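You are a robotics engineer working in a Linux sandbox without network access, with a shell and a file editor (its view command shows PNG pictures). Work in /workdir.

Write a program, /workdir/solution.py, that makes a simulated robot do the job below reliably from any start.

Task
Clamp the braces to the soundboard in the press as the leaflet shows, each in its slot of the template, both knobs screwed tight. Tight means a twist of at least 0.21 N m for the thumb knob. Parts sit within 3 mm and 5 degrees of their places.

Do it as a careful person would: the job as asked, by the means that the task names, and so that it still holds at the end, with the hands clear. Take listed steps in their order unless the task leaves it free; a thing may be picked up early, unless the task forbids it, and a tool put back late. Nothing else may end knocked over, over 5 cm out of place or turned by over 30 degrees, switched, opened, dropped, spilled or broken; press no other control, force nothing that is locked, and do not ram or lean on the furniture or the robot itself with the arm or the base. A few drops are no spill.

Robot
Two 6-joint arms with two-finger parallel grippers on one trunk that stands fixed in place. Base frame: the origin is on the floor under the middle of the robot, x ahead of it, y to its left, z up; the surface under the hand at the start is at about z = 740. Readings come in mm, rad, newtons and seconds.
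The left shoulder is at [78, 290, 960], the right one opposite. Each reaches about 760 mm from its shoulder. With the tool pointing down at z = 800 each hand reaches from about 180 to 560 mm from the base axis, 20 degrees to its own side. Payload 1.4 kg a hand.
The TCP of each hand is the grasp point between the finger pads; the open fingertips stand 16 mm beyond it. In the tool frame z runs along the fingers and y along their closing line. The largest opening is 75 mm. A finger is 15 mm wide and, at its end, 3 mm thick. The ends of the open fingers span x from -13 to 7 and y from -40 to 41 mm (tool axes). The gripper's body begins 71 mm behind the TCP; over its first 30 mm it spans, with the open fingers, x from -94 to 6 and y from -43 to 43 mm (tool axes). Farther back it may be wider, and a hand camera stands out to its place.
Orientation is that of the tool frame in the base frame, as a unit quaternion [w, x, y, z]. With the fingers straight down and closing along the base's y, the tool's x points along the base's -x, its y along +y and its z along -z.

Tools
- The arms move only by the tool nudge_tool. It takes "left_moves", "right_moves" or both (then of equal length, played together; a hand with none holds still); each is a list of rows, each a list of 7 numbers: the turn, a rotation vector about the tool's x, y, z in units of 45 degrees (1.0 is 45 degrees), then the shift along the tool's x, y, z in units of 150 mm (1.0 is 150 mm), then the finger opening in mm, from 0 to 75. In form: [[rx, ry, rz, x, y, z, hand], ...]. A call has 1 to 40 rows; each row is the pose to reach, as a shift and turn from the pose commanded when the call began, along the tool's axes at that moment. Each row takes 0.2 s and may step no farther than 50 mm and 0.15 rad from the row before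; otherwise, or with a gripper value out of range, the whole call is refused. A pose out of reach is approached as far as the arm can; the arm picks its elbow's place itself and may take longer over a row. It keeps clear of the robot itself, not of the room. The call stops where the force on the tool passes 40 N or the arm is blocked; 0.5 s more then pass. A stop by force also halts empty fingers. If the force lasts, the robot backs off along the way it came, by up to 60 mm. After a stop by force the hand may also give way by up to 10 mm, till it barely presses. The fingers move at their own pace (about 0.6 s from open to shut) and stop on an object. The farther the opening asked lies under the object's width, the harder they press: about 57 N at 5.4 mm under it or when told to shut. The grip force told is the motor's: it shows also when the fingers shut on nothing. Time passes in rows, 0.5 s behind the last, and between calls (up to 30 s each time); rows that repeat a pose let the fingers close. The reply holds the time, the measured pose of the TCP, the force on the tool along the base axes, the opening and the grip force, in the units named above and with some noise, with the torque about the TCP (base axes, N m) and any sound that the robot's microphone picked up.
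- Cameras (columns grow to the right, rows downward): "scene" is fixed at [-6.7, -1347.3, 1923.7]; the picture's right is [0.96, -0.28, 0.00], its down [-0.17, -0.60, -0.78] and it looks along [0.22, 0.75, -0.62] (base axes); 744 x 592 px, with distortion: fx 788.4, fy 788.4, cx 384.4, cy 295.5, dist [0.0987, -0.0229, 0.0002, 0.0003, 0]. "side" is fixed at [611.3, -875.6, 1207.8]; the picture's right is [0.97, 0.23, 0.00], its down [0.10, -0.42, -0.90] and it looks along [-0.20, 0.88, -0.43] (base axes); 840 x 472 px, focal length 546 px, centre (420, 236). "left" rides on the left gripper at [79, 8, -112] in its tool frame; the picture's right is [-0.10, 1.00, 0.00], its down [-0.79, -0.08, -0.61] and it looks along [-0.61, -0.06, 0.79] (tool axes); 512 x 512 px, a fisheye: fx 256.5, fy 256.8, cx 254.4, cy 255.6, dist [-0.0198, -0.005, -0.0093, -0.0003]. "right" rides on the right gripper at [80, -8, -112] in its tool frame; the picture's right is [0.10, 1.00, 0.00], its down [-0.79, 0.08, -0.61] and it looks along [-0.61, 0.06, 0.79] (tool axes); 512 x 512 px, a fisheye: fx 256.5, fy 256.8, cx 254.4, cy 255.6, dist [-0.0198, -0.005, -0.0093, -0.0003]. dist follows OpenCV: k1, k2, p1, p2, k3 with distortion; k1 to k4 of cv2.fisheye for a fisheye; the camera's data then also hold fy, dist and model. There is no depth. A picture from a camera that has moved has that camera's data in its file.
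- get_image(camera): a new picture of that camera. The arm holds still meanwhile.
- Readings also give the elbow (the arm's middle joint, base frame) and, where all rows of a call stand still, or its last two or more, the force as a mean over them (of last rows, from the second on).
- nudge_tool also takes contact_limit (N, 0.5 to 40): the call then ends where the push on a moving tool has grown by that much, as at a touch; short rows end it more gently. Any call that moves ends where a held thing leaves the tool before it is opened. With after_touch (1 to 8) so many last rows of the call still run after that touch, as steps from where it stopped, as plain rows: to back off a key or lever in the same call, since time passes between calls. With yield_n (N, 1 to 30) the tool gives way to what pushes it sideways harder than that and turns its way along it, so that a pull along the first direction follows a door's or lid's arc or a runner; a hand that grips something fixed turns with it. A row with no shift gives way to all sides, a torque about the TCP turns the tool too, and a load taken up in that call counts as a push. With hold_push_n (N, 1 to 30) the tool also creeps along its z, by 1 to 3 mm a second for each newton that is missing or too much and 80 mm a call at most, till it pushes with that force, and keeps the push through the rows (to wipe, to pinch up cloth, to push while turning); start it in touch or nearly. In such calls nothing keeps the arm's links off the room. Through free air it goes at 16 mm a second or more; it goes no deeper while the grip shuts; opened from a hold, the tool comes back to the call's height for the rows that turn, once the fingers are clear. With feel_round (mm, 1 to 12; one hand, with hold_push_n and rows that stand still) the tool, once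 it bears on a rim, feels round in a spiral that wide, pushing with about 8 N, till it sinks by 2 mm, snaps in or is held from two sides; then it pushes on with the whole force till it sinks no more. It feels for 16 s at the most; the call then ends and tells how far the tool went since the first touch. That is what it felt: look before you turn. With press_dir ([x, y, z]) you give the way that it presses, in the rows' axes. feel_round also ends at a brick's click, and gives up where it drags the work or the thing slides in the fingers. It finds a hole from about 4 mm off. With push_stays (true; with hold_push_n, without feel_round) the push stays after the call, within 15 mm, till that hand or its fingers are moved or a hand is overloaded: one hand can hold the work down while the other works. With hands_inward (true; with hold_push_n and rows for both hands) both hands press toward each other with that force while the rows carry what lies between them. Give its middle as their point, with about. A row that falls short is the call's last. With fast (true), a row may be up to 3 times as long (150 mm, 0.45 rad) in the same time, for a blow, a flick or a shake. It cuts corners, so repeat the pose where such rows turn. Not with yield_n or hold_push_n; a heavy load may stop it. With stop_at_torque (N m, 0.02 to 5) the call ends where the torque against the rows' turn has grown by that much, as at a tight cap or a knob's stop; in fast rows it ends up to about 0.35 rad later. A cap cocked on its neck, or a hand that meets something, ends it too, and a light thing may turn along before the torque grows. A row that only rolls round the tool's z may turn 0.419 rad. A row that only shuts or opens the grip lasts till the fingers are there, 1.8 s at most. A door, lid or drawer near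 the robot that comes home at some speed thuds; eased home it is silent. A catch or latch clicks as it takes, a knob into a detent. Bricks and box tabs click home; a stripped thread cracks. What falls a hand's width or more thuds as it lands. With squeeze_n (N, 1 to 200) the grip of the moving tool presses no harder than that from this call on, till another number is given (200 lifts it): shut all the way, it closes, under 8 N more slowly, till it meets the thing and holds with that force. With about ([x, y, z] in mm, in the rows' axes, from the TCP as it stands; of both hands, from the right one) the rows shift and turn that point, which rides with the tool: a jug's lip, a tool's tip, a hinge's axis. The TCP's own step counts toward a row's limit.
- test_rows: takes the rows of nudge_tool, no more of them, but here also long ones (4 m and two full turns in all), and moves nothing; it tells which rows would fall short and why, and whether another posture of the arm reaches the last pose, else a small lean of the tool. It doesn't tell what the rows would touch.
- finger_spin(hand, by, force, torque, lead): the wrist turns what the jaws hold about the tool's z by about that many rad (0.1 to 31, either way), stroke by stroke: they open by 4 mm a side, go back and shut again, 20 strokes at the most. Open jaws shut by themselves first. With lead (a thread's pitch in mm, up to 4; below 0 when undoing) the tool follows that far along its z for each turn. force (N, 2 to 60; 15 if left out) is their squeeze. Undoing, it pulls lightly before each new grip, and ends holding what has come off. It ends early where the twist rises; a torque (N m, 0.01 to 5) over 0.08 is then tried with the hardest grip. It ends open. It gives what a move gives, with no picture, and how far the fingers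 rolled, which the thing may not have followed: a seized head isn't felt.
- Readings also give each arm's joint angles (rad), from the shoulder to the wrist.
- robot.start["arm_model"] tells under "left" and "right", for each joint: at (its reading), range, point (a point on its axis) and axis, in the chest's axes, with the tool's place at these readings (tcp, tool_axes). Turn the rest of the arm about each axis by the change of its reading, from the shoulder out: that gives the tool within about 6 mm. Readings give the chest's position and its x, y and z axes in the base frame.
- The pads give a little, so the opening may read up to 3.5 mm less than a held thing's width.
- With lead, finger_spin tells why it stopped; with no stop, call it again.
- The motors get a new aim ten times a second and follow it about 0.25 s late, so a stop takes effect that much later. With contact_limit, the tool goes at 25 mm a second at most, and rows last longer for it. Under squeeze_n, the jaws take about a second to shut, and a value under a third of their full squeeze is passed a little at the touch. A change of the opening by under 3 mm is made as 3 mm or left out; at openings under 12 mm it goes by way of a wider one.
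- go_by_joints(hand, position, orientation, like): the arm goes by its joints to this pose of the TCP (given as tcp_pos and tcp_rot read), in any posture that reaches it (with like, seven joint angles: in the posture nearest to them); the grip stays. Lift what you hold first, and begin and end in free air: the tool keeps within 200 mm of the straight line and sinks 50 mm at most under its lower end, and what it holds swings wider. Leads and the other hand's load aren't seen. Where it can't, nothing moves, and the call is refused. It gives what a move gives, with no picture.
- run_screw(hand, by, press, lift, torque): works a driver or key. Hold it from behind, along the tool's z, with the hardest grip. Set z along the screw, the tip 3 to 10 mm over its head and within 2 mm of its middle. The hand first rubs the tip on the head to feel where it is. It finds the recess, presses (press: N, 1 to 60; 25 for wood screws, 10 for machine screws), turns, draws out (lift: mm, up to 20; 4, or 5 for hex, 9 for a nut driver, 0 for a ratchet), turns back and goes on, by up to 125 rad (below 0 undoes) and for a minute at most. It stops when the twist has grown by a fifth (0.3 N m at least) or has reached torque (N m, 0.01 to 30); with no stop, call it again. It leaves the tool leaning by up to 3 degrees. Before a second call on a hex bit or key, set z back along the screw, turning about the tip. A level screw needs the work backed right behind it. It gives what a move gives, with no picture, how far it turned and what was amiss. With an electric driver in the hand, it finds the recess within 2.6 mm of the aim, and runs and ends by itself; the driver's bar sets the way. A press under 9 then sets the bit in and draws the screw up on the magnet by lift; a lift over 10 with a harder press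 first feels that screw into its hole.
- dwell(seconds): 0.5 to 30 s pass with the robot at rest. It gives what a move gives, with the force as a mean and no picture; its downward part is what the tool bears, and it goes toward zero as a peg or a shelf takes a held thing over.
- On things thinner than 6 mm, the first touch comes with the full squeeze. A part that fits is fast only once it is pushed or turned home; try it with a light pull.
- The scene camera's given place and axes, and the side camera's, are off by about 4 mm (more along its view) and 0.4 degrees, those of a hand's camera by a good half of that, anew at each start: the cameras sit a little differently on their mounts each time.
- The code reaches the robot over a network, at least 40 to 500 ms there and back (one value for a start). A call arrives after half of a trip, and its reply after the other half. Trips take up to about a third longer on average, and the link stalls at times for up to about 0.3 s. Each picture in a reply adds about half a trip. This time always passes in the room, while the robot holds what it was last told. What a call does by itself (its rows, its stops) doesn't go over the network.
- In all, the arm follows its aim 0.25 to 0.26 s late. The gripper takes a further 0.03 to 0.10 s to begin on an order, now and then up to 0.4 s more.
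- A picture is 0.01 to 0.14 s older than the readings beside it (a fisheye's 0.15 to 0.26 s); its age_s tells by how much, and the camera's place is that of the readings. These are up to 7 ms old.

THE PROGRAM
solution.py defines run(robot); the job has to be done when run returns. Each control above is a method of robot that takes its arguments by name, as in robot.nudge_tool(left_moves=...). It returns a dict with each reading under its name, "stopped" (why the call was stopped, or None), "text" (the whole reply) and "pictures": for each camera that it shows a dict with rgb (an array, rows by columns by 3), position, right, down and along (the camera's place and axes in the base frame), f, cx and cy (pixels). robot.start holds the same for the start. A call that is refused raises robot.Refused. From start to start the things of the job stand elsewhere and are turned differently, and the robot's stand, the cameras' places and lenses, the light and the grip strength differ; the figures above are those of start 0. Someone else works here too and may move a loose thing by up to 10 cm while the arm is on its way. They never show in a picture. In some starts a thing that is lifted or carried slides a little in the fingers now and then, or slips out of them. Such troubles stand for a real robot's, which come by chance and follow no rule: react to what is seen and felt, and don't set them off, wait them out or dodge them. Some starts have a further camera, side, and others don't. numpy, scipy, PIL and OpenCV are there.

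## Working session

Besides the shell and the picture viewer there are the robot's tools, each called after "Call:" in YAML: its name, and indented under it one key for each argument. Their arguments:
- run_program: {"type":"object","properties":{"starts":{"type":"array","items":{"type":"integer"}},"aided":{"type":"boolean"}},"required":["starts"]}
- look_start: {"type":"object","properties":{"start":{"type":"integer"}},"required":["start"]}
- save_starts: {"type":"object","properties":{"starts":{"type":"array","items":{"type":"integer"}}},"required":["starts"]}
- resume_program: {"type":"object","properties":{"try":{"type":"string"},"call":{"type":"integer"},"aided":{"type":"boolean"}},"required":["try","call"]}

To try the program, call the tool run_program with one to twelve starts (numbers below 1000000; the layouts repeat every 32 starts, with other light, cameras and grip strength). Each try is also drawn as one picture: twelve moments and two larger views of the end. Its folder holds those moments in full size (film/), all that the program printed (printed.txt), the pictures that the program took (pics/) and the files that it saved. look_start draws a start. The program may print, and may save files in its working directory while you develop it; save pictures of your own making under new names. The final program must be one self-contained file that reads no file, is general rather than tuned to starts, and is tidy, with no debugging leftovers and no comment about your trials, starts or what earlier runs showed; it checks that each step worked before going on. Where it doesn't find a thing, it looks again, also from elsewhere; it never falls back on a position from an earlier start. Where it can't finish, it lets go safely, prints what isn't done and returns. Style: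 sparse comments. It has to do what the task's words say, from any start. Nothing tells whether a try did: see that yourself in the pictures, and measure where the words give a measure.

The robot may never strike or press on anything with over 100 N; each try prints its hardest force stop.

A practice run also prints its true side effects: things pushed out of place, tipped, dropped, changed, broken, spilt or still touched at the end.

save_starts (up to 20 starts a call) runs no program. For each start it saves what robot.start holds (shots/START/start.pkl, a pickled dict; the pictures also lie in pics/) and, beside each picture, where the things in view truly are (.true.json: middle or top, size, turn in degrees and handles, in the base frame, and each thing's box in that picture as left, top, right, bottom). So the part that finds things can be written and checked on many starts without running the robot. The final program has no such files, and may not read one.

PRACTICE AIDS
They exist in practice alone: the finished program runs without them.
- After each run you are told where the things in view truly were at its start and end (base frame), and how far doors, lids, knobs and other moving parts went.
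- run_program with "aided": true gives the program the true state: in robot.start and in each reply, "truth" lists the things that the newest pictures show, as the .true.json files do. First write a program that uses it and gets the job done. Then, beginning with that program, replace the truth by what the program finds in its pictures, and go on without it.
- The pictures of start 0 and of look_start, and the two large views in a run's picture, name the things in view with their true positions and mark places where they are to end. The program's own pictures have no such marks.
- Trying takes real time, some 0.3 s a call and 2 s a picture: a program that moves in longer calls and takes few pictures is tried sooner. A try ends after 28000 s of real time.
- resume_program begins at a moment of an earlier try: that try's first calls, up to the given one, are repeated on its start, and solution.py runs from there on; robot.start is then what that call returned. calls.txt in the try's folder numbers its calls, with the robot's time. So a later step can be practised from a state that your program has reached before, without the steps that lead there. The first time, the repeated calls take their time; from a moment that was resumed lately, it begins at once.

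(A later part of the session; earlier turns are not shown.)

```bash
cd /workdir && cat src/f_bench.py src/g_plan.py
```

```text
# The bench

class Thing:
    def __init__(self, shape, X, trust=1.0):
        self.shape, self.X, self.origin, self.trust = shape, X, X, trust

    def top(self):
        return self.X[2, 3] + self.shape.top

    def boxes(self):
        B = self.shape.boxes
        centres = apply(self.X, np.c_[B[:, :2], B[:, 4]])
        return np.c_[centres[:, :2], np.full(len(B), yaw_of(self.X)), B[:, 2:4], centres[:, 2]]


MAP_X, MAP_Y = np.arange(200, 800, 4.0), np.arange(-700, 700, 4.0)
PLINTH = np.array([[0, 0, 0, 183, 438, 890], [60, 300, 0, 75, 75, 1050], [60, -300, 0, 75, 75, 1050]])


def clearance(points, boxes, floor=TABLE):
    """The least distance of points from the floor and from upright boxes (x, y, yaw, half length, half width, top)."""
    d = points[:, None, :2] - boxes[:, :2]
    c, s = np.cos(boxes[:, 2]), np.sin(boxes[:, 2])
    outside = np.stack([np.abs(d[..., 0] * c + d[..., 1] * s) - boxes[:, 3], np.abs(d[..., 1] * c - d[..., 0] * s) - boxes[:, 4], points[:, 2:] - boxes[:, 5]])
    gap = np.linalg.norm(np.maximum(outside, 0), axis=0) + np.minimum(outside.max(0), 0)
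    return min(gap.min(initial=1e3), points[:, 2].min() - floor)


def hand_points(opening):
    return np.vstack(finger_lumps(opening) + BODY + [CAMERA])


def bearing(hand, point):
    return np.arctan2(point[1] - SHOULDER[hand][1], point[0] - SHOULDER[hand][0])


class Bench:
    """What is known of the table, and how the arms get about and look at it."""

    def __init__(self, robot):
        self.arms = {hand: Arm(robot, hand) for hand in SIDE}
        self.things, self.stack, self.views, self.rests, self.press, self.busy = [], [], [], {}, None, None
        self.models = [arm.model for arm in self.arms.values()]
        self.mat = np.zeros((len(MAP_Y), len(MAP_X)), bool)

    def boxes(self, but=()):
        return np.vstack([PLINTH] + [t.boxes() for t in self.things if t not in but])

    def forget(self, *things):
        self.things = [t for t in self.things if t not in things]

    def arm(self, hand):
        """The arm that is to work now; the other one makes room."""
        if self.busy not in (None, hand):
            self.park(self.arms[self.busy])
        self.busy = hand
        return self.arms[hand]

    def nearer(self, point):
        return self.arm('left' if point[1] > 0 else 'right')

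    def park(self, arm):
        side = SIDE[arm.hand]
        self.travel(arm, arm.model.solve(pose(pointing(side * 45 * DEG), (270, side * 510, 940))))

    def travel(self, arm, q, pace=1.0):
        """Goes to joint angles by a way that is high enough."""
        points = hand_points(arm.opening)
        if arm.held:
            points = np.vstack([points, apply(arm.held.X, np.vstack(arm.held.shape.lumps)[::3])])
        boxes, floor = self.boxes(), TABLE + (35 if self.press else 80)

        def above(q, lift):
            return arm.model.solve(shift(z=lift) @ arm.model.tool(q)) if lift else q

        def room(q):
            return clearance(apply(arm.model.tool(q), points), boxes, floor)

        ends = [next((above(end, lift) for lift in range(0, 160, 10) if room(above(end, lift)) > 22), end) for end in (arm.q, q)]
        for lift in range(0, 150, 20):
            a, b = above(ends[0], lift), above(ends[1], lift)
            if min(room(between) for between in np.linspace(a, b, 3 + int(np.abs(a - b).max() / .08))) > 18:
                break
        path, last = [], arm.q
        for q in (ends[0], a, b, ends[1], q):
            if np.abs(q - last).max() > 1e-4:
                way = np.sign(q - last) * (np.abs(q - last) > .5 * DEG)
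                path.append(arm.led(q, way))
                last = q
        arm.send(path + path[-1:] * 2 + [arm.led(last)], pace)

    def view(self, arm, point, far=330.0, tilt=0.0, turn=0.0, lean=0.0):
        """Takes a picture of a point from that far off; angles in degrees from the arm's own direction."""
        x, y = self.press.X[:2, 3] if self.press else (485, 0)
        shunned = np.vstack([PLINTH, [x + 290, y, 0, 110, 340, TABLE + 265]])  # the leaflet stands behind the press

        def flaw(T):
            q, spare = joints(arm.hand, T)
            return max(0, 10 - spare) + max(0, q[3] - Q_MAX[3]) / DEG + max(0, 25 - clearance(apply(T, hand_points(75)), shunned))

        turns = [pointing(bearing(arm.hand, point), angle * DEG, lean * DEG) @ rz(-turn * DEG) for angle in [*np.arange(tilt, 50, 5), -10, -20]]
        poses = [pose(R, point - R @ (MOUNT[arm.hand][:3, 3] + far * np.array([-.17, 0, .985]))) for R in turns]
        arm.opening = 75.0
        self.travel(arm, arm.model.solve(min(poses, key=flaw)))
        return arm.look()

    def glance(self, point, far=290.0, turn=0.0):
        return self.view(self.nearer(point), np.r_[point[:2], TABLE + 8], far, 0, turn)

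    def learn(self, pic, fit, z=None):
        self.views.append((pic.hand, pic.q, fit, z))
        self.press.X = calibrate({hand: arm.model for hand, arm in self.arms.items()}, self.views, self.press.X)
        self.arms[pic.hand].place_camera(pic)
        fit.X = pic.T @ fit.C

    def find(self, arm, shape, z, cue, places):
        for place in places:
            pic = self.view(arm, np.array([*place, z]), 350, 10)
            fit = search(pic, shape, z, cue)
            if fit:
                return pic, fit
        raise Trouble(f'the {shape.name} is not to be seen')

    def find_press(self):
        """Finds the press, and calibrates both arms on views of it."""
        for arm in self.arms.values():
            arm.anchor()
            self.park(arm)
        for hand, side in SIDE.items():
            arm = self.arm(hand)
            places = [(x, y * side) for y in (30, 200, -130) for x in (520, 400, 620)]
            pic, fit = self.find(arm, PRESS, TABLE + 24, wooden, ([self.press.X[:2, 3]] if self.press else []) + places)
            if not self.press:
                self.press = Thing(PRESS, levelled(fit.X, TABLE + 24))
                self.things.append(self.press)
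            self.learn(pic, fit)
            for far, tilt, turn, lean, y in ((270, 5, -65, 0, 0), (240, 25, -25, 18, -30), (250, 0, 0, 0, 80), (240, 30, 30, -18, 0), (270, 5, 65, 0, 30)):
                pic = self.view(arm, self.press.X[:3, 3] + [0, y * side, 0], far, tilt, turn, lean)
                fit = fit_at(pic, PRESS.edges, self.press.X, on_table(1, .3))
                if fit.share > .7 and fit.good > 150:
                    self.learn(pic, fit)

    def uncovered(self, pic, things, grow=2):
        arm = self.arms[pic.hand]
        for thing in things:
            C = inv(arm.model.eye()) @ thing.X if thing is arm.held else inv(pic.T) @ thing.X
            pic = pic.without(pic.shadow(thing.shape.lumps, C, grow))
        return pic

    def loose(self, name=None):
        return [t for t in self.things if t.shape in SMALL and t not in self.stack and name in (None, t.shape.name)]

    def scan(self, pic):
        """Notes the free mat and the small parts in a picture; gives those that it shows best so far."""
        masks = stuff(pic)
        self.mat |= pic.without(1 - masks['mat']).ortho(shift(z=TABLE), MAP_X, MAP_Y)[1]
        pic = self.uncovered(pic, [t for t in self.things if t not in self.loose()], 3)
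        found = []
        for fit in find_small(pic, masks):
            thing = Thing(fit.shape, fit.X, fit.merit - np.linalg.norm(fit.C[:3, 3]) / 2500)
            rivals = [t for t in self.loose() if apart(t.X, thing.X) < 22]
            if all(t.trust < thing.trust for t in rivals):
                self.forget(*rivals)
                self.things.append(thing)
                found.append(thing)
        return found

    def resting(self, pic, patch):
        """Level pose, length and width of a patch, followed down the line of sight till it rests on something."""
        boxes = self.boxes(self.loose())
        for z in np.arange(TABLE + 44, TABLE - 1, -1):
            X, length, width = moments(pic, cv2.findNonZero(patch), z + 6)
            if sum(clearance(apply(X, [(x * length, 0, -6)]), boxes) < .5 for x in np.linspace(-.45, .45, 7)) > 1:
                break
        return levelled(X, z), length, width

    def spots(self, thing):
        """Poses where a thing could be put down: a plate on its rest or crosswise on the press, a small part on the free mat."""
        shape, spots = thing.shape, []
        rim = lifted(resample(shape.outline, 15)[0], 0)
        if shape in self.rests:
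            spots = [self.rests[shape].X @ flat(x, 0, REST.top, yaw * DEG) for x in (0, -30, -55) for yaw in (0, 20, -20)]
            spots = [X for X in spots if clearance(apply(X, rim), self.press.boxes()) > 6]
        if shape is TEMPLATE:
            spots += [self.press.X @ flat(0, 25, BOARD.top, yaw * DEG) for yaw in (-50, -70, -90)]
        if shape in SMALL:
            room, boxes = cv2.distanceTransform(self.mat.astype(np.uint8), cv2.DIST_L2, 5) * 4, self.boxes([thing])
            for x, y, yaw in itertools.product(MAP_X[15:110:8], MAP_Y[25:-25:8], np.arange(0, 60 if shape is KNOB else 360, 20) * DEG):
                P = apply(flat(x, y, TABLE + 5, yaw), rim)
                if room[tuple(((P[:, 1::-1] - (MAP_Y[0], MAP_X[0])) // 4).astype(int).T)].min() > 21 and clearance(P, boxes, 0) > 21:
                    spots.append(flat(x, y, TABLE, yaw))
        return spots


# Grasps

class Grasp:
    """A tool pose G in a thing's frame, with the fingertips over a point and down to the height low.

    The hand comes in at A, which leans about the thing's length where the arm would not reach otherwise.
    """

    def __init__(self, point, low, heading, tilt, span, slack, cost=0.0, lean=0.0):
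        R = pointing(heading, tilt * DEG)
        p = np.array([*point, 0.0]) - R @ [2, 0, 14]
        p[2] = low - min((R @ [x, 0, 16])[2] for x in (-3, 7))
        self.G, self.span, self.opening, self.tilt = pose(R, p), span, min(75.0, span + slack), tilt
        self.A = shift(z=low + 3) @ pose(rx(lean * DEG)) @ shift(z=-low - 3) @ self.G
        self.low, self.proud = low, max(0.0, .8 - low)
        self.cost = cost + (tilt / (38 if tilt > 0 else 18)) ** 2 + (lean / 12) ** 2


def pinches(point, closing, span, low, slack, cost=0.0, tilts=range(-20, 51, 5), lean=0.0):
    return [Grasp(point, low, closing + way * 90 * DEG, tilt, span, slack, cost, lean) for way in (1, -1) for tilt in tilts]


def board_grasps(low):
    """From the sound hole to the outline, where the two edges are near enough to parallel."""
    centre, grasps = SOUND_HOLE.mean(0), []
    out = resample(guitar(), .5)[0] - centre
    for angle, cost in ((20, .3), (30, .2), (40, 0), (50, .3), (100, .1), (105, .1)):
        far = np.linalg.norm(out[np.abs(np.arctan2(out[:, 1], out[:, 0]) - angle * DEG).argmin()])
        for a in (angle * DEG, -angle * DEG):
            grasps += pinches(centre + rz(a)[:2, 0] * (far + 22.9) / 2, a, far - 22.9, low, 9, cost + 9 * (low > 0), range(-20, 51 - 15 * (low > 0), 5))
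    return grasps


def template_grasps():
    grasps = pinches((49, 0), 0, 67.6, .8, 7, .3) + pinches((19.4, 0), 0, 8.4, .8, 7, .8)
    for side in (1, -1):
        grasps += pinches((46, side * 41.5), 90 * DEG, 37, .8, 14, .5)
        grasps += [g for x, cost in ((-25, .3), (-45, .7), (-62, 1.4)) for g in pinches((x, side * 32.7), 90 * DEG, 55.8, -2, 7, cost)]
    return grasps


def wood_grasps(shape):
    """The grasps that are fit for the work, and rougher ones that only serve to bring the part nearer."""
    length, width = np.ptp(shape.outline, axis=0).tolist()
    xs, short, thin = np.linspace(-1, 1, 5) * (length / 2 - 14), length < 70, width < 8
    if shape.top < 10:
        offered = [Grasp((way * (length / 2 - 7), 0), 1.5, (1 - way) * 90 * DEG, tilt, width, 14) for way in (1, -1) for tilt in range(0, 21, 5)]
        return offered, [g for x in xs for g in pinches((x, 0), 90 * DEG, width, 1.5, 14, (x / 30) ** 2)] + pinches((0, 0), 0, length, 1.5, 14, .5) * short
    sides = [g for x in xs for g in pinches((x, 0), 90 * DEG, width, 8.5, 14, (x / 30) ** 2)]
    ends = pinches((0, 0), 0, length, 8.5, 14, .6 if thin else .2) * short
    for grasp in sides + ends:
        grasp.cost += (grasp.tilt / (30 if grasp.span < 8 else 42)) ** 4
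    leans = [(x, way * lean) for x in xs[::2] for way in (1, -1) for lean in (0, 8, 16, 24, 32, 40) if lean < 40 or thin]
    rough = [g for x, lean in leans for g in pinches((x, 0), 90 * DEG, width, 3 + abs(lean) / 5, 15, 2.0, range(0, 49, 8), lean)]
    rough += [Grasp((0, way * (2 - width / 2)), 11, way * 90 * DEG, tilt, length, 14, 4) for way in (1, -1) for tilt in range(46, 55)] * short
    return [g for g in sides if g.tilt <= 40 or not thin] + ends, rough


def stray_grasps(length):
    """Wide pinches for a brace that lies anyhow, as deep as its surroundings allow."""
    grasps = pinches((0, 0), 0, length, 1.5, 14, 4.0) * (length < 70)
    for x, low, slack, lean in itertools.product((0, -.25, .25, -.42, .42), (1.5, -6, -13), (16, 24, 32), (0, -20, 20)):
        grasps += pinches((x * length, 0), 90 * DEG, 8, low, slack, 12 * x * x + (low + 13) / 12 + (40 / slack) ** 2, (-15, 0, 15, 30, 45), lean)
    return grasps


BOARD.grasps, BOARD.rough, TEMPLATE.grasps = board_grasps(-6.5), board_grasps(.5), template_grasps()
CAUL.grasps = [g for x in (-70, -45, -20, 0, 20, 45, 70) for g in pinches((x, 0), 90 * DEG, 22, 14, 20, (x / 35) ** 2)]
KNOB.grasps = [g for a in range(0, 180, 15) for g in pinches((0, 0), a * DEG, 30, 6, 18)]
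for wood in [*UPRIGHT.values(), *LYING.values()]:
    wood.grasps, wood.rough = wood_grasps(wood)


def strain(model, T):
    """How awkward tool poses (any leading axes) are for an arm; infinite where it cannot take them."""
    q, spare = joints(model.hand, inv(model.base()) @ T)
    q = q - model.terms(np.array([0, .9, 1.0, .8, 1.57, 0])) @ model.par[6:-6]
    room = np.delete(np.minimum(q - Q_MIN, Q_MAX - q), 2, -1).min(-1) / DEG
    cost = (38 / (np.maximum(spare, 0) + 10)) ** 2 + (7 / (np.maximum(room, 0) + 2)) ** 2
    return np.where((spare > 3) & (room > 2) & (q[..., 2] < 2.8), cost, np.inf)


def hand_clear(T, opening, boxes):
    fingers, bulk = apply(T, np.vstack(finger_lumps(opening))), apply(T, np.vstack(BODY + [CAMERA]))
    return clearance(fingers, boxes) > .4 and clearance(bulk, boxes) > 6


class Move:
    """One hand takes a thing by a grasp and puts it down at a pose."""

    def __init__(self, cost, hand, grasp, to):
        self.cost, self.hand, self.grasp, self.to = cost, hand, grasp, to


def efforts(models, grasps, poses, rise=25.0, taking=False):
    """The strain of coming down by rise, by arm, pose of the thing and grasp."""
    T = np.array(poses)[:, None] @ np.array([g.A if taking else g.G for g in grasps]).reshape(-1, 4, 4)
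    return np.array([np.maximum(strain(model, T), strain(model, shift(z=rise) @ T)) for model in models])


def takeable(models, grasps, X, boxes):
    """Those of the grasps that an arm can take at X, and the strain for each arm."""
    strains = efforts(models, grasps, [X], taking=True)
    keep = [k for k, g in enumerate(grasps) if np.isfinite(strains[..., k]).any() and hand_clear(X @ g.A, g.opening, boxes)]
    return [grasps[k] for k in keep], strains[..., keep]


def placing(models, grasps, taking, targets, boxes, rise=25.0, care=.5):
    """The easiest move to one of the targets, given the strain of taking the thing by each grasp; None if there is none."""
    costs = care * (efforts(models, grasps, targets, rise) + [g.cost for g in grasps]) + .5 * taking
    for index in np.argsort(costs, axis=None)[:600]:
        m, t, g = np.unravel_index(index, costs.shape)
        grasp = grasps[g]
        if np.isfinite(costs[m, t, g]) and hand_clear(shift(z=grasp.proud) @ targets[t] @ grasp.G, min(grasp.opening, grasp.span + 7), boxes):
            return Move(costs[m, t, g], models[m].hand, grasp, targets[t])
    return None


def best_move(models, grasps, X, targets, boxes, rise=25.0, care=.5):
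    return placing(models, *takeable(models, grasps, X, boxes), targets, boxes, rise, care)


def best_detour(models, shape, X, spots, targets, boxes, rise):
    """The first of two moves that lead to a target by way of one of the spots, with the cost of both."""
    early, taking = takeable(models, shape.grasps + shape.rough, X, boxes)
    first = .5 * ([g.cost for g in early] + taking + efforts(models, early, spots)).min((0, 2), initial=np.inf)
    ending = [g.cost for g in shape.grasps] + efforts(models, shape.grasps, targets, rise).min(1, keepdims=True)
    second = (ending + .5 * efforts(models, shape.grasps, spots)).min((0, 2), initial=50)
    moves = []
    for s in np.argsort(first + second)[:300]:
        there = len(moves) < 10 and placing(models, early, taking, [spots[s]], boxes)
        if there:
            on = best_move(models, shape.grasps, spots[s], targets, boxes, rise, 1.0)
            there.cost += on.cost if on else 50
            moves.append(there)
    return min(moves, key=lambda m: m.cost, default=None)


def drawn(press, hand, distance):
    """Where the press stands once the stud on this hand's side has come that much nearer."""
    pivot = min(apply(press, HOLES), key=lambda stud: SIDE[hand] * stud[1])
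    return flat(*pivot, SIDE[hand] * distance / (2 * STUD)) @ shift(*-pivot) @ press


def best_sweep(models, seat, boxes):
    """The hand, the grasp and the two end headings of the handiest stroke that turns a knob on this seat."""
    options = []
    for model, tilt in itertools.product(models, range(10, 51, 5)):
        grasp = Grasp((0, 0), 4.5, 0, tilt, 30, 14)
        headings = bearing(model.hand, seat) + np.arange(-90, 91, 10) * DEG
        T = np.array([flat(*seat, heading) @ grasp.G for heading in headings])
        costs = np.maximum(strain(model, T), strain(model, shift(z=20) @ T))
        costs[[not (np.isfinite(c) and hand_clear(shift(z=-2) @ t, grasp.opening, boxes)) for c, t in zip(costs, T)]] = np.inf
        for a, b in itertools.combinations(range(len(headings)), 2):
            options.append((costs[a:b + 1].max() / 2 + 30 / (b - a) + (tilt / 38) ** 2, model.hand, grasp, headings[b], headings[a]))
    cost, *sweep = min(options, key=lambda o: o[0])
    if not np.isfinite(cost):
        raise Trouble('the knob cannot be reached')
    return sweep
```

```bash
cd /workdir && cat src/h_hands.py
```

```text
# Taking and putting

class Hands(Bench):
    """Takes things up and puts them down. A held thing's X is its pose in the tool's frame."""

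    def on_press(self, X):
        return X[2, 3] > TABLE + 15 and (np.abs((inv(self.press.X) @ X)[:2, 3]) < (170, 100)).all()

    def exposed(self, shape, X):
        """The edges of a shape at X that a slot of the template does not hide."""
        if shape.name in SIZES and self.on_press(X):
            return shape.edges[apply(inv(self.press.X) @ X, shape.edges.P)[:, 2] > BOARD.top + TEMPLATE.top + 1].coloured((0, 0, 0))
        return shape.edges

    def sight(self, arm, thing):
        higher = [t for t in self.things if t is not thing and t.top() > thing.top() - 1]
        pic = self.uncovered(arm.look(), higher)
        fit = fit_at(pic, self.exposed(thing.shape, thing.X), thing.X, on_table(1.5, 1, .3 if thing.shape in SMALL else .6))
        if fit.share < .45 or fit.good < 20:
            raise Trouble(f'the {thing.shape.name} is not where it was')
        thing.X = fit.X
        return pic, fit

    def seize(self, arm, thing, grasp, wider=3.0):
        """Comes down on a thing and shuts the fingers; tells whether they hold it."""
        goal = thing.X @ grasp.A
        over = thing.X @ shift(z=thing.shape.top - grasp.low + 4) @ grasp.A
        arm.opening = grasp.opening
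        arm.follow(arm.line(over), .4)
        arm.settle(over, 1.0, (.4, .4, .5, 1, 1, .3))
        arm.follow(arm.line(goal), .25)
        arm.settle(goal, 1.1, tries=3)
        miss = untwist(inv(arm.tool()) @ goal @ shift(z=12)) - [0, 0, 0, 0, 0, 12]
        arm.grip(0, squeeze_n=thing.shape.squeeze)
        if not -4.5 < arm.width - grasp.span < wider:
            arm.grip(grasp.opening)
            return False
        self.forget(thing)
        arm.held, thing.grasp, thing.felt = thing, grasp, False
        thing.X = shift(z=12) @ twist(miss * [0, 1, 0, 1, 0, 1]) @ shift(z=-12) @ inv(grasp.G)
        return True

    def take(self, arm, thing, grasp, lift=55):
        small = thing.shape in SMALL
        arm.opening = min(75.0, grasp.opening + 25 * small)
        self.travel(arm, arm.model.solve(thing.X @ shift(z=30 + small * max(10, grasp.tilt)) @ grasp.A))
        self.sight(arm, thing)
        if not self.seize(arm, thing, grasp):
            raise Trouble(f'the fingers missed the {thing.shape.name}')
        if lift:
            arm.rise(lift, .3)
        self.feel(arm, arm.look(), spread(np.array([.3, .3, .5]), .9) if small else spread(2, 1.5))

    def feel(self, arm, pic, doubt):
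        """Finds how the held thing sits in the fingers, where it may have slid down; doubt is about the fingertips, in the tool's axes."""
        thing, eye, small = arm.held, arm.model.eye(), arm.held.shape in SMALL
        if not arm.holds():
            raise Trouble(f'the {thing.shape.name} slipped out of the fingers')
        if thing.shape is CAUL:  # its handle lies flat between the pads
            doubt = doubt * np.array([.1, 1, .1, 1, .1, 1]) ** 2
        edges, doubt = thing.shape.edges.coloured((0, 0, 0)), carried(doubt, inv(thing.X) @ shift(z=12))
        if small:  # too little of it shows to tell its distance
            ray = np.r_[0, 0, 0, unit((inv(thing.X) @ eye)[:3, 3])]
            across = np.eye(6) - .9 * np.outer(ray, ray)
            doubt = across @ doubt @ across
        down = -arm.tool()[2, :3] * [1, 0, 1]

        def slid(drop, swing=0):
            return Fit(pic, edges, inv(eye) @ pose(ry(swing * DEG), down * drop + 12 * UP) @ shift(z=-12) @ thing.X, doubt)

        fits = [slid(drop) for drop in (0, 2, 4, 6)]
        if not small and max(f.share for f in fits) < .8:
            fits += [slid(drop, swing) for swing in (5, -5, 10, -10, 15, -15) for drop in (0, 4)]
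            fits += [Fit(pic, edges, max(fits, key=lambda f: f.share).C @ shift(x), doubt) for x in (-3.5, 3.5)]
        if not small and max(f.share for f in fits) < .6:
            wide = carried(spread(5, 3), inv(thing.X) @ shift(z=12))
            fits += [Fit(pic, edges, Fit(pic, thing.shape.edges, f.C, wide).C, doubt) for f in fits[:16:2]]
        best = max(fits, key=lambda f: f.share)
        if not small and best.share < .45:
            raise Trouble(f'the {thing.shape.name} is not seen in the fingers')
        if best.share > (max(.72, fits[0].share + .3) if small else fits[0].share + .06):
            thing.X = eye @ best.C
        elif not (small and thing.felt):
            thing.X = eye @ fits[0].C
        thing.felt = True

    def put(self, arm, X):
        goal = X @ inv(arm.held.X)
        self.travel(arm, arm.model.solve(shift(z=14) @ goal))
        arm.settle(shift(z=7) @ goal, 1.2)
        arm.follow(arm.line(shift(z=-1) @ goal), .2, False)
        self.let_go(arm, X, 10)

    def let_go(self, arm, X, slack):
        arm.relax()
        thing, arm.held = arm.held, None
        thing.X = X
        self.things.append(thing)
        arm.grip(max(arm.width + 4, min(thing.grasp.opening, thing.grasp.span + slack)))
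        arm.rise(40)

    def misfit(self, arm, entry, keys, hover):
        """How far two key points of the held thing would miss their entry when dipped by the shoulder, with the derivative."""
        P, J, turn = arm.motion(apply(arm.held.X, keys))
        error = apply(entry, keys) - P
        arc = J[:, :2, 1] / J[:, 2:, 1]
        along, across = entry[:2, 0], entry[:2, 1]
        roll = rvec(entry[:3, :3] @ (arm.tool() @ arm.held.X)[:3, :3].T) @ entry[:3, 0]
        table = np.concatenate([(error + UP * hover)[..., None], J], 2)
        side = np.concatenate([error[:, :2, None], J[:, :2]], 2) - arc[..., None] * np.concatenate([error[:, 2:, None], J[:, 2:]], 2)
        rows = np.vstack([along @ side.mean(0), across @ side, .2 * table[:, 2].mean(0), .15 * (table[0, 2] - table[1, 2]), .12 / DEG * np.r_[roll, entry[:3, 0] @ turn]])
        rows[3:, 0] -= np.clip(rows[3:, 0], -.2, .2)
        return rows[:, 0], rows[:, 1:]

    def base_in(self, pic, base, cover=(), doubt=.5):
        """The pose of the press or of the template, as this picture has it; the uppermost plate on it helps."""
        parts = []
        for layer in [base] + [t for t in self.stack if t.shape in LANDMARKS and t is not base][-1:]:
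            edges = LANDMARKS[layer.shape].raised(layer.X[2, 3] - base.X[2, 3])
            clear = self.uncovered(pic, [t for t in self.stack if t.top() > layer.top() + 1])
            parts.append(edges[locate(clear, edges, inv(pic.T) @ base.X)[0]])
        pic, edges = self.uncovered(pic, cover), sum(parts[1:], parts[0])
        fit = fit_at(pic, edges, base.X, on_table(doubt, .4 * doubt))
        if fit.share < .75:
            wide = max((fit_at(pic, edges, base.X, spread(move / 4, move)) for move in (2, 4, 8)), key=lambda f: f.share)
            fit = wide if wide.share > fit.share + .08 else fit
        if fit.share < .4:
            raise Trouble(f'the {base.shape.name} is not where it was')
        return fit.X

    def move_press(self, X):
        move = X @ inv(self.press.X)
        for thing in [self.press, *self.stack]:
            thing.X = move @ thing.X

    def track_press(self, arm):
        """Finds the press anew, with all that is on it, in case it has slid."""
        pic = self.view(arm, self.press.X[:3, 3], 330, 10)
        self.move_press(levelled(self.base_in(pic, self.press, doubt=9), self.press.X[2, 3]))

    def draw_press(self, distance):
        """Draws one end of the press towards the robot by its stud."""
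        arm = self.nearer(self.press.X[:3, 3])
        stud = max(HOLES, key=lambda hole: SIDE[arm.hand] * apply(self.press.X, hole)[1])
        grasps, strains = takeable([arm.model], pinches(stud[:2], 0, 8, 22, 14), self.press.X, self.boxes())
        if not grasps:
            raise Trouble('the press cannot be reached')
        grasp = grasps[np.argmin(strains.ravel() + [g.cost for g in grasps])]
        arm.opening = grasp.opening
        self.travel(arm, arm.model.solve(shift(z=35) @ self.press.X @ grasp.G))
        start = self.base_in(arm.look(), self.press) @ grasp.G
        arm.follow(arm.line(start), .25)
        arm.settle(start, 1.5, tries=2)
        arm.grip(0, squeeze_n=30)
        for lag in (0, 10, 20, 30):
            if start[0, 3] - arm.tool()[0, 3] < distance - 4:
                arm.follow(arm.line(shift(-distance - lag) @ start), .2, False)
        arm.relax()
        arm.grip(grasp.opening)
        self.move_press(drawn(self.press.X, arm.hand, start[0, 3] - arm.tool()[0, 3]))
        arm.rise(35)
        self.track_press(arm)

    def over(self, arm, base, doubt=.7):
        """Looks at the held thing and the thing under it; gives the latter's pose."""
        small = arm.held.shape in SMALL
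        pic = self.uncovered(arm.look(), [t for t in self.stack if small and t.shape in SMALL])
        self.feel(arm, pic, spread(.2, .4) if small else spread(doubt, doubt))
        return self.base_in(pic, base, [arm.held])

    def offsets(self, arm, seat, keys):
        """How far key points of the held thing are from where they would be on the seat, in its axes."""
        return apply(inv(seat) @ arm.tool() @ arm.held.X, keys) - keys

    def align(self, arm, base, mouth, keys):
        """Hovers so that a dip takes the held thing's key points to mouth, in the base's frame; gives the base's pose."""
        for look in range(4):
            seen = self.over(arm, base)
            if look == 3 or np.linalg.norm(self.misfit(arm, seen @ mouth, keys, 4)[0]) < .75:
                return seen
            arm.mend(lambda: self.misfit(arm, seen @ mouth, keys, 4), .45, 7)

    def onto_studs(self, arm, place):
        """Dips the held plate onto the studs' tips; gives the press's pose once both holes are on."""
        def look():
            press = self.over(arm, self.press, 1.5)
            return press, self.offsets(arm, press @ mouth, HOLES)

        mouth, aim, width = levelled(place, STUD_TOP), np.zeros(2), arm.width
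        nearer = {BOARD: min(1.1, (arm.held.grasp.tilt / 40) ** 2), TEMPLATE: .4, CAUL: 0}[arm.held.shape]  # a bright plate seems so much nearer
        self.travel(arm, arm.model.solve(self.press.X @ shift(z=9) @ mouth @ inv(arm.held.X)))
        for along, aside in np.add([(0, 0), (0, 0), (0, .8), (0, -.8), (0, 0), (2, 0), (-2, 0), (0, 1.5), (0, -1.5), (0, 0)], (0, nearer)):
            press = self.align(arm, self.press, mouth @ shift(*aim + (along, aside)), HOLES)
            arm.follow([arm.dipped(arm.q, self.offsets(arm, press @ mouth, HOLES)[:, 2].mean() + 7)], .2, False)
            press, holes = look()
            if holes[:, 2].min() > -2.5:
                aim = np.clip(aim - .5 * np.clip(holes[:, :2].mean(0) - (along, aside), -2, 2), -2, 2)
                self.rub(arm, press @ mouth, [(4, aside, 0), (-4, aside, 0)], -3)
                press, holes = look()
            if holes[:, 2].min() < -2.5 and holes[:, 2].max() > -1.7:  # one hole is on: swing about it
                on = holes[:, 2].argmin()
                turns = np.array([1, -1, 1.6, -1.6]) * DEG * np.sign(holes[1 - on, 1] * HOLES[on, 0])
                self.rub(arm, press @ mouth, [(holes[on, 0], -HOLES[on, 0] * a, a) for a in turns], holes[:, 2].mean() - 4)
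                press, holes = look()
            if holes[:, 2].max() < -1.7 and np.abs(holes[:, :2]).max() < 5:
                return press
            arm.follow([arm.dipped(arm.q, holes[:, 2].min() - 4.5)], .2, False)
            if arm.width < width - 1:
                break
        raise Trouble(f'the {arm.held.shape.name} does not go onto the studs')

    def slide_down(self, arm, place, press):
        """Lowers a plate along the studs, working it to and fro where their shanks begin, and lets it go."""
        def way(*stops):
            return [arm.model.solve(press @ shift(*stop) @ inv(arm.held.X)) for stop in stops]

        turn, z = levelled(place, 0), place[2, 3] + arm.held.grasp.proud
        press = press @ turn
        arm.follow(arm.line(press @ shift(z=SHANK_TOP - 4.5) @ inv(arm.held.X), 8), .2, False)
        for angle in (0, 0, .5, -.5, 0, 1, -1, 0, 1.5, 0):
            press = self.over(arm, self.press, 1.5) @ turn
            holes = self.offsets(arm, press, HOLES)
            caught = holes[:, 2] > SHANK_TOP - 2.2
            if not caught.any():
                break
            swing = -6.5 * rz(angle)[:2, :2] @ unit(holes[caught, :2].mean(0) + 1e-3)
            arm.follow(way(*[(*(swing * s), SHANK_TOP - 2 - k / 3) for k, s in enumerate((0, .5, 1, 0, -.5, -1, 0, .5, 1, 0))]), .2, False)
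        if z < SHANK_TOP - 8:
            arm.follow(arm.line(press @ shift(z=z) @ inv(arm.held.X), 8), .2, False)
        self.let_go(arm, self.press.X @ place, 9)

    def rub(self, arm, seat, offsets, enough):
        """Strokes the held thing to these offsets (x, y, yaw) from its seat, bearing down lightly, till it is low enough."""
        for x, y, yaw in offsets:
            now = inv(seat) @ arm.tool() @ arm.held.X
            if now[2, 3] < enough:
                return True
            stops = np.linspace([*now[:3, 3] - 2 * UP, yaw_of(now) if yaw else 0], [x, y, now[2, 3] - 4, yaw], 5)
            arm.follow([arm.model.solve(seat @ flat(*stop) @ inv(arm.held.X)) for stop in stops], .2, False)
        return (inv(seat) @ arm.tool() @ arm.held.X)[2, 3] < enough

    def sound(self, arm, base, beside):
        """Sets the held brace down beside its slot; the touch tells where its foot is in the fingers."""
        thing = arm.held
        level = self.over(arm, base) @ beside
        arm.settle(shift(z=4) @ level @ inv(thing.X), 1.2, tries=3)
        arm.follow([arm.dipped(arm.q, self.offsets(arm, level, thing.shape.ends)[:, 2].mean() + 7)], .2, False)
        height = self.offsets(arm, self.over(arm, base) @ beside, thing.shape.ends)[:, 2].min()
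        up, ray = arm.tool()[2, :3], unit(thing.X[:3, 3] - arm.model.eye()[:3, 3])
        way = ray * (ray @ up) + .5 * up
        thing.X = shift(*-height * way / (way @ up)) @ thing.X
        arm.follow([arm.dipped(arm.q, -5)], .2, False)

    def insert(self, arm, base, place, depth):
        """Works the held small part down by depth to its place in the base's frame."""
        thing = arm.held
        mouth, aside = shift(z=depth) @ place, unit(thing.grasp.G[:3, 1] * [1, 1, 0])
        ahead = np.cross(aside, UP)
        self.travel(arm, arm.model.solve(base.X @ shift(z=9) @ mouth @ inv(thing.X)))
        for k, trial in enumerate((0, 0, .9, -.9, 1.6, -1.6)):
            if thing.shape is not KNOB and k % 2 == 0:
                self.sound(arm, base, mouth @ shift(y=6 * np.sign(apply(inv(place), (0, 60, 0))[1])))
            seat = self.align(arm, base, mouth @ shift(*aside * trial), thing.shape.ends) @ place
            arm.follow([arm.dipped(arm.q, self.offsets(arm, seat, thing.shape.ends)[:, 2].mean() - depth + 5)], .2, False)
            if self.rub(arm, seat, np.outer([-5, 4, -8, 7], ahead) + aside * trial, 4.8):
                down = self.rub(arm, seat, [4 * (a * ahead + b * aside) for a, b in ((0, 1), (0, -1), (1, 0), (-1, 0), (1, 1), (-1, -1), (0, 0))], .6)
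                if self.offsets(arm, self.over(arm, base) @ place, thing.shape.ends)[:, 2].mean() < (5 if thing.shape is KNOB else 2.6):
                    return
                if not down and thing.shape is not KNOB:  # it has been pushed askew in the fingers
                    break
            arm.follow(arm.line(seat @ shift(z=depth + 5) @ inv(thing.X)), .2, False)
            if thing.shape is KNOB and self.offsets(arm, seat, thing.shape.ends)[:, 2].mean() < 4:  # the thread holds it
                return
        raise Trouble(f'the {thing.shape.name} does not go in')

    def oversee(self, arm, base, point, far, tilt, lean=0.0, cover=()):
        """A picture of a point on the press, with the camera's place taken from the base that it shows."""
        pic = self.view(arm, point, far, tilt, 0, lean)
        pic.T = base.X @ inv(self.base_in(pic, base, cover)) @ pic.T
        return pic

    def proud(self, arm, thing, base, place, levels=(0,)):
        """Looks how far a thing that has been let go stands above its place; either end may have stuck at one of the levels."""
        seat, half, small, brace = base.X @ place, thing.shape.ends[0, 0], thing.shape in SMALL, thing.shape.name in SIZES
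        edges = self.exposed(thing.shape, seat).coloured((0, 0, 0))
        doubt = spread(np.array([1, .7 / half / DEG, .4]), np.array([.5, .5, .6 if brace else 1.2]))
        starts = [seat @ pose(ry((b - a) / 2 / half), (0, 0, (a + b) / 2)) for a, b in itertools.product(levels, repeat=2)]
        for tilt, lean in ((20, 0), (30, 12), (15, -12)):
            pic = self.oversee(arm, base, seat[:3, 3] + 7 * UP, 215 if small else 280, tilt, lean, [thing])
            pic = self.uncovered(pic, [t for t in self.stack if brace and t.shape in SMALL])
            fits = [Fit(pic, edges, inv(pic.T) @ X, doubt) for X in starts]
            fit = max(fits, key=lambda f: f.good * f.share * (1.2 if f is fits[0] else 1))
            if fit.share > (.78 if brace else .55):
                thing.X = pic.T @ fit.C
                return apply(inv(seat) @ thing.X, thing.shape.ends)[:, 2].max()
        raise Trouble(f'the {thing.shape.name} is not at its place')

    def turn_knob(self, arm, seat, grasp, start, end, step, idle):
        """One stroke of the hand about a stud; gives the highest twist. idle collects the twists of a knob that runs freely."""
        def arc(a, b):
            return [arm.model.solve(flat(*seat, h) @ grasp.G) for h in np.linspace(a, b, 2 + int(abs(b - a) / (14.5 * DEG)))[1:]]

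        heading, most = start, 0.0
        while heading > end + 1e-3 and most < TIGHT:
            goal = max(end, heading - (step if most < .1 else 4 * DEG))
            aims = arm.leading(arc(heading, goal))[0]
            arm.send(aims[:1] + aims[1::2] + aims[-1:] * 3)
            heading, reading = goal, arm.twist_about(seat)
            most = max(most, reading - np.median(idle))
            if most < .1:
                idle.append(reading)
        arm.relax()
        arm.grip(grasp.opening)
        if most < TIGHT:
            aims = arm.leading(arc(heading, start))[0]
            arm.send(aims[:1] + aims[1::2] + aims[-1:])
        return most
```

```bash
cd /workdir && cat src/i_job.py
```

```text
# The job

HALF_TURN = flat(yaw=np.pi)
MEETING = shift(400, 0, TABLE + 120)  # where one hand passes a brace to the other
PLACES = [(x, y) for y in (-490, -250, -10, 230, 480) for x in (310, 490, 670)]
CUES = {BOARD: wooden, TEMPLATE: orange, CAUL: wooden}


class Job(Hands):

    def __init__(self, robot):
        super().__init__(robot)
        self.plates, self.before, self.work = {}, {}, None

    def survey(self):
        x, y = self.press.X[:2, 3]
        for hand, shape in (('right', TEMPLATE), ('left', BOARD)):
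            if shape not in self.plates:
                places = [(x + ahead, y + SIDE[hand] * aside) for aside in (280, 420) for ahead in (-70, -200, 50)]
                pic, fit = self.find(self.arm(hand), shape, TABLE + 24, CUES[shape], places)
                self.learn(pic, fit, TABLE + 24)
                self.plates[shape] = Thing(shape, levelled(fit.X, TABLE + 24))
                self.rests[shape] = Thing(REST, levelled(fit.X, TABLE))
                self.things += [self.plates[shape], self.rests[shape]]
        pic, fit = self.find(self.nearer((x, y)), CAUL, TABLE, wooden, [(x - 185, y), (x - 185, y + 80), (x - 185, y - 80)])
        self.plates[CAUL] = Thing(CAUL, levelled(fit.X, TABLE))
        self.things.append(self.plates[CAUL])

    def look_over(self):
        """Scans the whole table, and keeps the pictures to tell later where a dropped brace has got to."""
        self.before = {place: self.glance(place) for place in PLACES}
        for pic in self.before.values():
            self.scan(pic)

    def look_for(self, name):
        for turn, place in itertools.product((0, 45, -45), PLACES[::-1 if name == KNOB.name else 1]):
            if not self.loose(name):
                self.scan(self.glance(place, turn=turn))
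        if not self.loose(name):
            raise Trouble(f'no {name} is to be seen')

    def inspect(self, thing):
        """Takes a close look at a small part; gives it as it is now seen."""
        self.work = thing
        self.forget(thing)
        for turn in (0, 40):
            near = [t for t in self.scan(self.glance(thing.X[:3, 3], 200, turn)) if t.shape.name == thing.shape.name]
            if near:
                return min(near, key=lambda t: apart(t.X, thing.X))
        raise Trouble(f'the {thing.shape.name} is not where it was')

    def choose(self, name, targets):
        """The loose part of this name that is handiest for the targets."""
        def cost(thing):
            move = best_move(self.models, UPRIGHT.get(name, KNOB).grasps, thing.X, targets, self.boxes([thing]), 20, 1.0)
            return (move.cost if move else 20) + 5 * (thing.trust < .58) + 30 * (thing.shape in LYING.values())

        astray = [t for t in self.loose(name) if self.on_press(t.X)]
        if astray:
            return astray[0]
        self.look_for(name)
        return self.inspect(min(self.loose(name), key=cost))

    def fetch(self, thing, targets, rise, models=None):
        """Takes a thing by a grasp that suits one of the targets, putting it down on the way where that helps."""
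        self.work, models = thing, models or self.models
        for stops in range(4):
            boxes = self.boxes([thing])
            move = direct = best_move(models, thing.shape.grasps, thing.X, targets, boxes, rise, 1.0)
            if not direct or direct.cost > 3 + 2 * stops:
                spots = [X for X in self.spots(thing) if np.abs(apply(X, HOLES) - apply(thing.X, HOLES)).max() > 15]
                detour = spots and best_detour(models, thing.shape, thing.X, spots, targets, boxes, rise)
                if detour and (not direct or detour.cost + 1 + 2 * stops < direct.cost):
                    move = detour
            if not move:
                break
            arm = self.arm(move.hand)
            if not self.on_press(thing.X):
                thing.origin = thing.X
            self.take(arm, thing, move.grasp)
            if move is direct:
                return arm, move.to
            self.put(arm, move.to)
        raise Trouble(f'the {thing.shape.name} cannot be reached')

    def lay_plate(self, shape, z):
        thing = self.work = self.plates[shape]
        places = [shift(z=z)] + [shift(z=z) @ HALF_TURN] * (shape is CAUL)
        place = min(places, key=lambda T: abs(yaw_of(inv(self.press.X @ T) @ thing.X)))
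        holes = apply(inv(self.press.X @ place) @ thing.X, HOLES) - HOLES
        arm = self.arms[self.busy]
        if np.abs(holes[:, :2]).max() > 8 or holes[:, 2].max() + z > STUD_TOP - 3:
            arm, X = self.fetch(thing, [self.press.X @ T for T in places], STUD_TOP + 8 - z)
            place = inv(self.press.X) @ X
            self.slide_down(arm, place, self.onto_studs(arm, place))
        for _ in range(3):
            if self.proud(arm, thing, self.press, place, (0, SHANK_TOP - z)) < 4.3:
                return self.settled(thing, self.press.X @ place)
            move = best_move(self.models, shape.grasps, thing.X, [self.press.X @ place], self.boxes([thing]), 10, 1.0)
            if not move:
                break
            arm = self.arm(move.hand)
            self.take(arm, thing, move.grasp, 0)
            self.slide_down(arm, place, self.over(arm, self.press))
        raise Trouble(f'the {shape.name} hangs on the studs')

    def lay_caul(self):
        """Lays the caul; where that would stretch the arms too far, the press is drawn a little nearer first."""
        def handy(press):
            strains = efforts(self.models, CAUL.grasps, [press @ shift(z=CAUL_LEVEL)], 35)
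            return (strains + [g.cost for g in CAUL.grasps]).min() < 3.3

        while not handy(self.press.X) and apart(self.press.X, self.press.origin) < 30 and not self.on_press(self.plates[CAUL].X):
            hand = self.nearer(self.press.X[:3, 3]).hand
            self.draw_press(next((d for d in range(20, 60, 5) if handy(drawn(self.press.X, hand, d - 8))), 60))
        self.lay_plate(CAUL, CAUL_LEVEL)

    def settled(self, thing, X):
        thing.X, self.work = X, None
        self.stack.append(thing)

    def foot_of(self, thing):
        """Looks at a lying brace from the side, bringing it nearer if need be; tells to which side its foot is."""
        views = [Grasp((0, 0), 77, way * 90 * DEG, tilt, 0, 0, (45 - tilt) / 5) for way in (1, -1) for tilt in (45, 40, 35)]
        for _ in range(3):
            move = best_move(self.models, views, thing.X, [thing.X], self.boxes(), 0)
            if move:
                arm = self.arm(move.hand)
                arm.opening = 75.0
                self.travel(arm, arm.model.solve(thing.X @ move.grasp.G))
                return foot_side(*self.sight(arm, thing), thing.shape)
            spots = [X for X in self.spots(thing) if takeable(self.models, views[::3], X, PLINTH)[1].min(initial=9) < 1]
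            self.put(*self.fetch(thing, spots, 20))
        raise Trouble(f'the foot of the {thing.shape.name} is not to be seen')

    def stand_up(self, thing):
        """Stands a lying brace on its foot: one hand offers it by an end, and the other takes it at right angles."""
        self.work = thing
        foot, giver = self.foot_of(thing), self.nearer(thing.X[:3, 3])
        taker, side = next(arm for arm in self.arms.values() if arm is not giver), SIDE[giver.hand]
        turn, (length, width, height) = flat(yaw=np.pi * (foot != side)), SIZES[thing.shape.name]
        X = self.fetch(thing, [MEETING @ pose(rx(-side * 45 * DEG)) @ turn], 20, [giver.model])[1]
        self.travel(giver, giver.model.solve(X @ inv(thing.X)))
        self.feel(giver, giver.look(), spread(.2, .4))
        upright = Thing(UPRIGHT[thing.shape.name], giver.tool() @ thing.X @ turn @ pose(rx(side * 90 * DEG), (0, side * height / 2, width / 2)))
        grasp = Grasp((length / 2 - 54, 0), 6, 0, 10, width, 24)
        try:
            self.travel(taker, taker.model.solve(upright.X @ shift(z=80) @ grasp.G))
            if not self.seize(taker, upright, grasp):
                raise Trouble(f'the fingers missed the {thing.shape.name}')
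        finally:
            done, self.busy = (giver, taker.hand) if taker.held else (taker, giver.hand)
            done.held = None
            done.grip(45)
            done.follow(done.line(done.tool() @ shift(z=-60)), .3)
            self.park(done)
        self.work, upright.origin = upright, thing.origin
        self.feel(taker, taker.look(), spread(1, 1.5))
        self.put(taker, self.spot_for(taker))
        return self.inspect(upright)

    def set_brace(self, name, slot):
        template = self.plates[TEMPLATE]
        targets = [template.X @ slot, template.X @ slot @ HALF_TURN]
        thing = self.choose(name, targets)
        while thing.shape is not UPRIGHT[name]:
            thing = self.stand_up(thing)
        arm, X = self.fetch(thing, targets, 20)
        place = inv(template.X) @ X
        self.insert(arm, template, place, TEMPLATE.top)
        self.let_go(arm, X, 8)
        if self.proud(arm, thing, template, place) > 2.2:
            raise Trouble(f'the {name} is not down in its slot')
        self.settled(thing, X)

    def start_knob(self, x):
        targets = [self.press.X @ flat(x, 0, THREAD_TOP, yaw) for yaw in np.arange(0, 360, 15) * DEG]
        self.scan(self.glance(self.plates[CAUL].origin[:3, 3]))  # the caul may have hidden one
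        thing = self.choose(KNOB.name, targets)
        arm, X = self.fetch(thing, targets, 20)
        place = inv(self.press.X) @ X
        self.insert(arm, self.press, place, STUD_TOP - THREAD_TOP)
        self.let_go(arm, X, 10)
        if self.proud(arm, thing, self.press, place) > 6:
            raise Trouble('the knob is not on its stud')
        thing.turns, thing.idle, thing.tight = 0, [.08], False
        self.settled(thing, X)

    def tighten(self, x):
        """Screws the knob on this stud down, stroke by stroke, till the twist tells that it is tight."""
        place = shift(x, 0, CAUL_TOP)
        knob = min(self.stack, key=lambda t: apart(t.X, self.press.X @ place))
        seat = (self.press.X @ place)[:3, 3]
        hand, grasp, start, end = best_sweep(self.models, seat, self.boxes([knob, self.press]))
        arm = self.arm(hand)
        arm.opening = grasp.opening
        self.travel(arm, arm.model.solve(shift(z=30) @ flat(*seat, start) @ grasp.G))
        seat = (self.base_in(arm.look(), self.press) @ place)[:3, 3]
        ready = flat(*seat, start) @ grasp.G
        arm.follow(arm.line(ready), .3)
        squeeze = 22
        while True:
            arm.settle(ready, 1.5, tries=2)
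            arm.grip(0, squeeze_n=squeeze)
            if not 25 < arm.width < 35:
                raise Trouble('the fingers missed the knob')
            knob.turns += (start - end) / (2 * np.pi)
            step = 4 * DEG if knob.tight else 15 * DEG if knob.turns > 5.1 else start - end
            most = self.turn_knob(arm, seat, grasp, start, end, step, knob.idle)
            knob.tight = most > .17
            if most >= TIGHT:
                break
            if knob.turns > 14:
                raise Trouble('the knob does not get tight')
            squeeze = min(squeeze + 6 * knob.tight, 50)
        arm.rise(30)
        if self.proud(arm, knob, self.press, place) > 3.5:
            raise Trouble('the knob is tight before it is down')

    def strays(self, lost):
        """Poses of the things that have newly come to lie on the table and may be the lost brace, the likeliest first."""
        name, found = lost.shape.name, []
        size, known = SIZES[name][0], [t for t in self.things if t.shape in SMALL and t not in self.loose(name)]
        fixtures = np.vstack([t.boxes() for t in known] + [rest.boxes()[:2] for rest in self.rests.values()])
        for place, before in self.before.items():
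            pic = self.uncovered(self.glance(place), known, 3)
            for patch in arrivals(pic, before):
                X, length, width = self.resting(pic, patch)
                far, ends = np.linalg.norm(pic.T[:3, 3] - X[:3, 3]), apply(X, np.outer([1, -1], [.4 * length, 0, 0]))
                core = 2 * cv2.distanceTransform(patch, cv2.DIST_L2, 3).max() * far / pic.f[0]
                colour = stuff(pic)[name][patch > 0].mean()
                fringe = any(all(clearance(end[None], box[None], 0) < 10 for end in ends) for box in fixtures)
                alike = .45 * size < length < size + 25 and width < 36 and core > 12 and colour > .25
                if alike and far < 450 and X[0, 3] > 205 and not fringe:
                    found.append((abs(length - size - 4) + far / 10 + apart(X, lost.X) / 12 - 25 * colour, X))
        return [X for _, X in sorted(found, key=lambda f: f[0])]

    def clear_stray(self, lost):
        """Takes a brace that lies anyhow, on or against something, to the free mat."""
        name = lost.shape.name
        for X in self.strays(lost)[:2]:
            thing, doubles = Thing(LYING.get(name, UPRIGHT[name]), X), [t for t in self.loose(name) if apart(t.X, X) < 20]
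            spots = sorted(self.spots(thing), key=lambda spot: apart(spot, X))[:1200]
            move = best_move(self.models, stray_grasps(SIZES[name][0]), X, spots, self.boxes(doubles))
            if move:
                arm = self.arm(move.hand)
                arm.opening = move.grasp.opening
                self.travel(arm, arm.model.solve(shift(z=45) @ X @ move.grasp.A))
                if self.seize(arm, thing, move.grasp, 10):
                    self.forget(*doubles)
                    arm.rise(55, .3)
                    return self.put(arm, shift(z=move.grasp.proud) @ move.to)

    def find_plate(self, thing):
        """Looks for a plate around the place where it was last, and on the studs."""
        point, shape, loose = thing.X[:3, 3], thing.shape, spread(np.array([8, 8, 5]), np.array([10, 10, 15]))
        known = [thing.X] + [self.press.X @ shift(z=z) for z in (8, SHANK_TOP, STUD_TOP)]
        known += [levelled(thing.X, z) @ shift(0, y) for z in (TABLE + 5, TABLE + 30, TABLE + 55) for y in (-25, 0, 25)]
        for step in ((0, 0), (-70, 0), (0, 90), (0, -90), (70, 0)):
            pic = self.view(self.nearer(point), np.r_[point[:2] + step, TABLE + 24], 340, 10)
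            starts = known + [X for z in (0, 25, 50) for X in guesses(pic, shape, TABLE + z, pale if shape is BOARD else CUES[shape], 3)]
            fit = max((fit_at(pic, shape.edges, X, loose) for X in starts), key=lambda f: f.good * f.share)
            if fit.share > .55 and fit.good > len(shape.edges.P) / 8:
                thing.X = fit.X
                return self.things.append(thing)
        raise Trouble(f'the {shape.name} is not to be seen')

    def find_again(self, thing, trial):
        if thing.shape is KNOB and thing in self.things and self.on_press(thing.X):
            return
        self.forget(thing)
        if thing.shape not in SMALL:
            return self.find_plate(thing)
        name, count = thing.shape.name, len(self.loose(thing.shape.name))
        self.scan(self.glance(thing.X[:3, 3]))
        if name in SIZES and (trial > 1 or len(self.loose(name)) <= count):
            self.clear_stray(thing)

    def spot_for(self, arm):
        """A handy place on the mat for the small part that this arm holds."""
        thing, spots = arm.held, self.spots(arm.held)
        costs = efforts([arm.model], [thing.grasp], [*spots, thing.origin])[0, :-1, 0] + [apart(X, arm.tool()) / 300 for X in spots]
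        free = (spots[k] for k in np.argsort(costs) if np.isfinite(costs[k]) and hand_clear(spots[k] @ thing.grasp.G, thing.grasp.opening, self.boxes()))
        return next(free, thing.origin)

    def free_hand(self):
        """Lifts the hand clear and puts down what it still holds."""
        arm = self.arms[self.busy]
        if arm.held and not arm.holds():
            arm.held.X, arm.held = arm.tool() @ arm.held.X, None
        if not arm.held:
            arm.grip(max(arm.opening, arm.width + 8))
        if arm.tool()[2, 3] < TABLE + 130:
            arm.rise(55)
        arm.anchor()
        if arm.held:
            self.put(arm, self.spot_for(arm) if arm.held.shape in SMALL else arm.held.origin)

    def recover(self, trial):
        self.free_hand()
        if self.stack:
            with contextlib.suppress(Trouble):
                self.track_press(self.arms[self.busy])
        if self.work:
            self.find_again(self.work, trial)

    def steps(self):
        yield 'finding the press', self.find_press, ()
        yield 'finding the plates', self.survey, ()
        yield 'the soundboard', self.lay_plate, (BOARD, 0)
        yield 'the template', self.lay_plate, (TEMPLATE, BOARD.top)
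        yield 'finding the small parts', self.look_over, ()
        for name, slots in SLOTS.items():
            for k, slot in enumerate(slots, 1):
                yield f'{name} {k}', self.set_brace, (name, slot)
        yield 'the caul', self.lay_caul, ()
        for words, x in (('left', STUD), ('right', -STUD)):
            yield f'putting on the {words} knob', self.start_knob, (x,)
        for words, x in (('tightening the left', STUD), ('tightening the right', -STUD), ('rechecking the left', STUD)):
            yield f'{words} knob', self.tighten, (x,)

    def attempt(self, step, args, refused):
        for trial in range(10):
            try:
                if trial:
                    self.recover(trial)
                step(*args)
                return True
            except (Trouble, refused) as trouble:
                print('Trouble:', trouble)
        return False

    def withdraw(self):
        self.free_hand()
        self.park(self.arms[self.busy])


def run(robot):
    job = Job(robot)
    steps = list(job.steps())
    while steps and job.attempt(*steps[0][1:], robot.Refused):
        steps.pop(0)
    job.attempt(job.withdraw, (), robot.Refused)
    print('Not done: ' + ', '.join(words for words, _, _ in steps) if steps else 'The braces are clamped and both knobs are tight.')
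```

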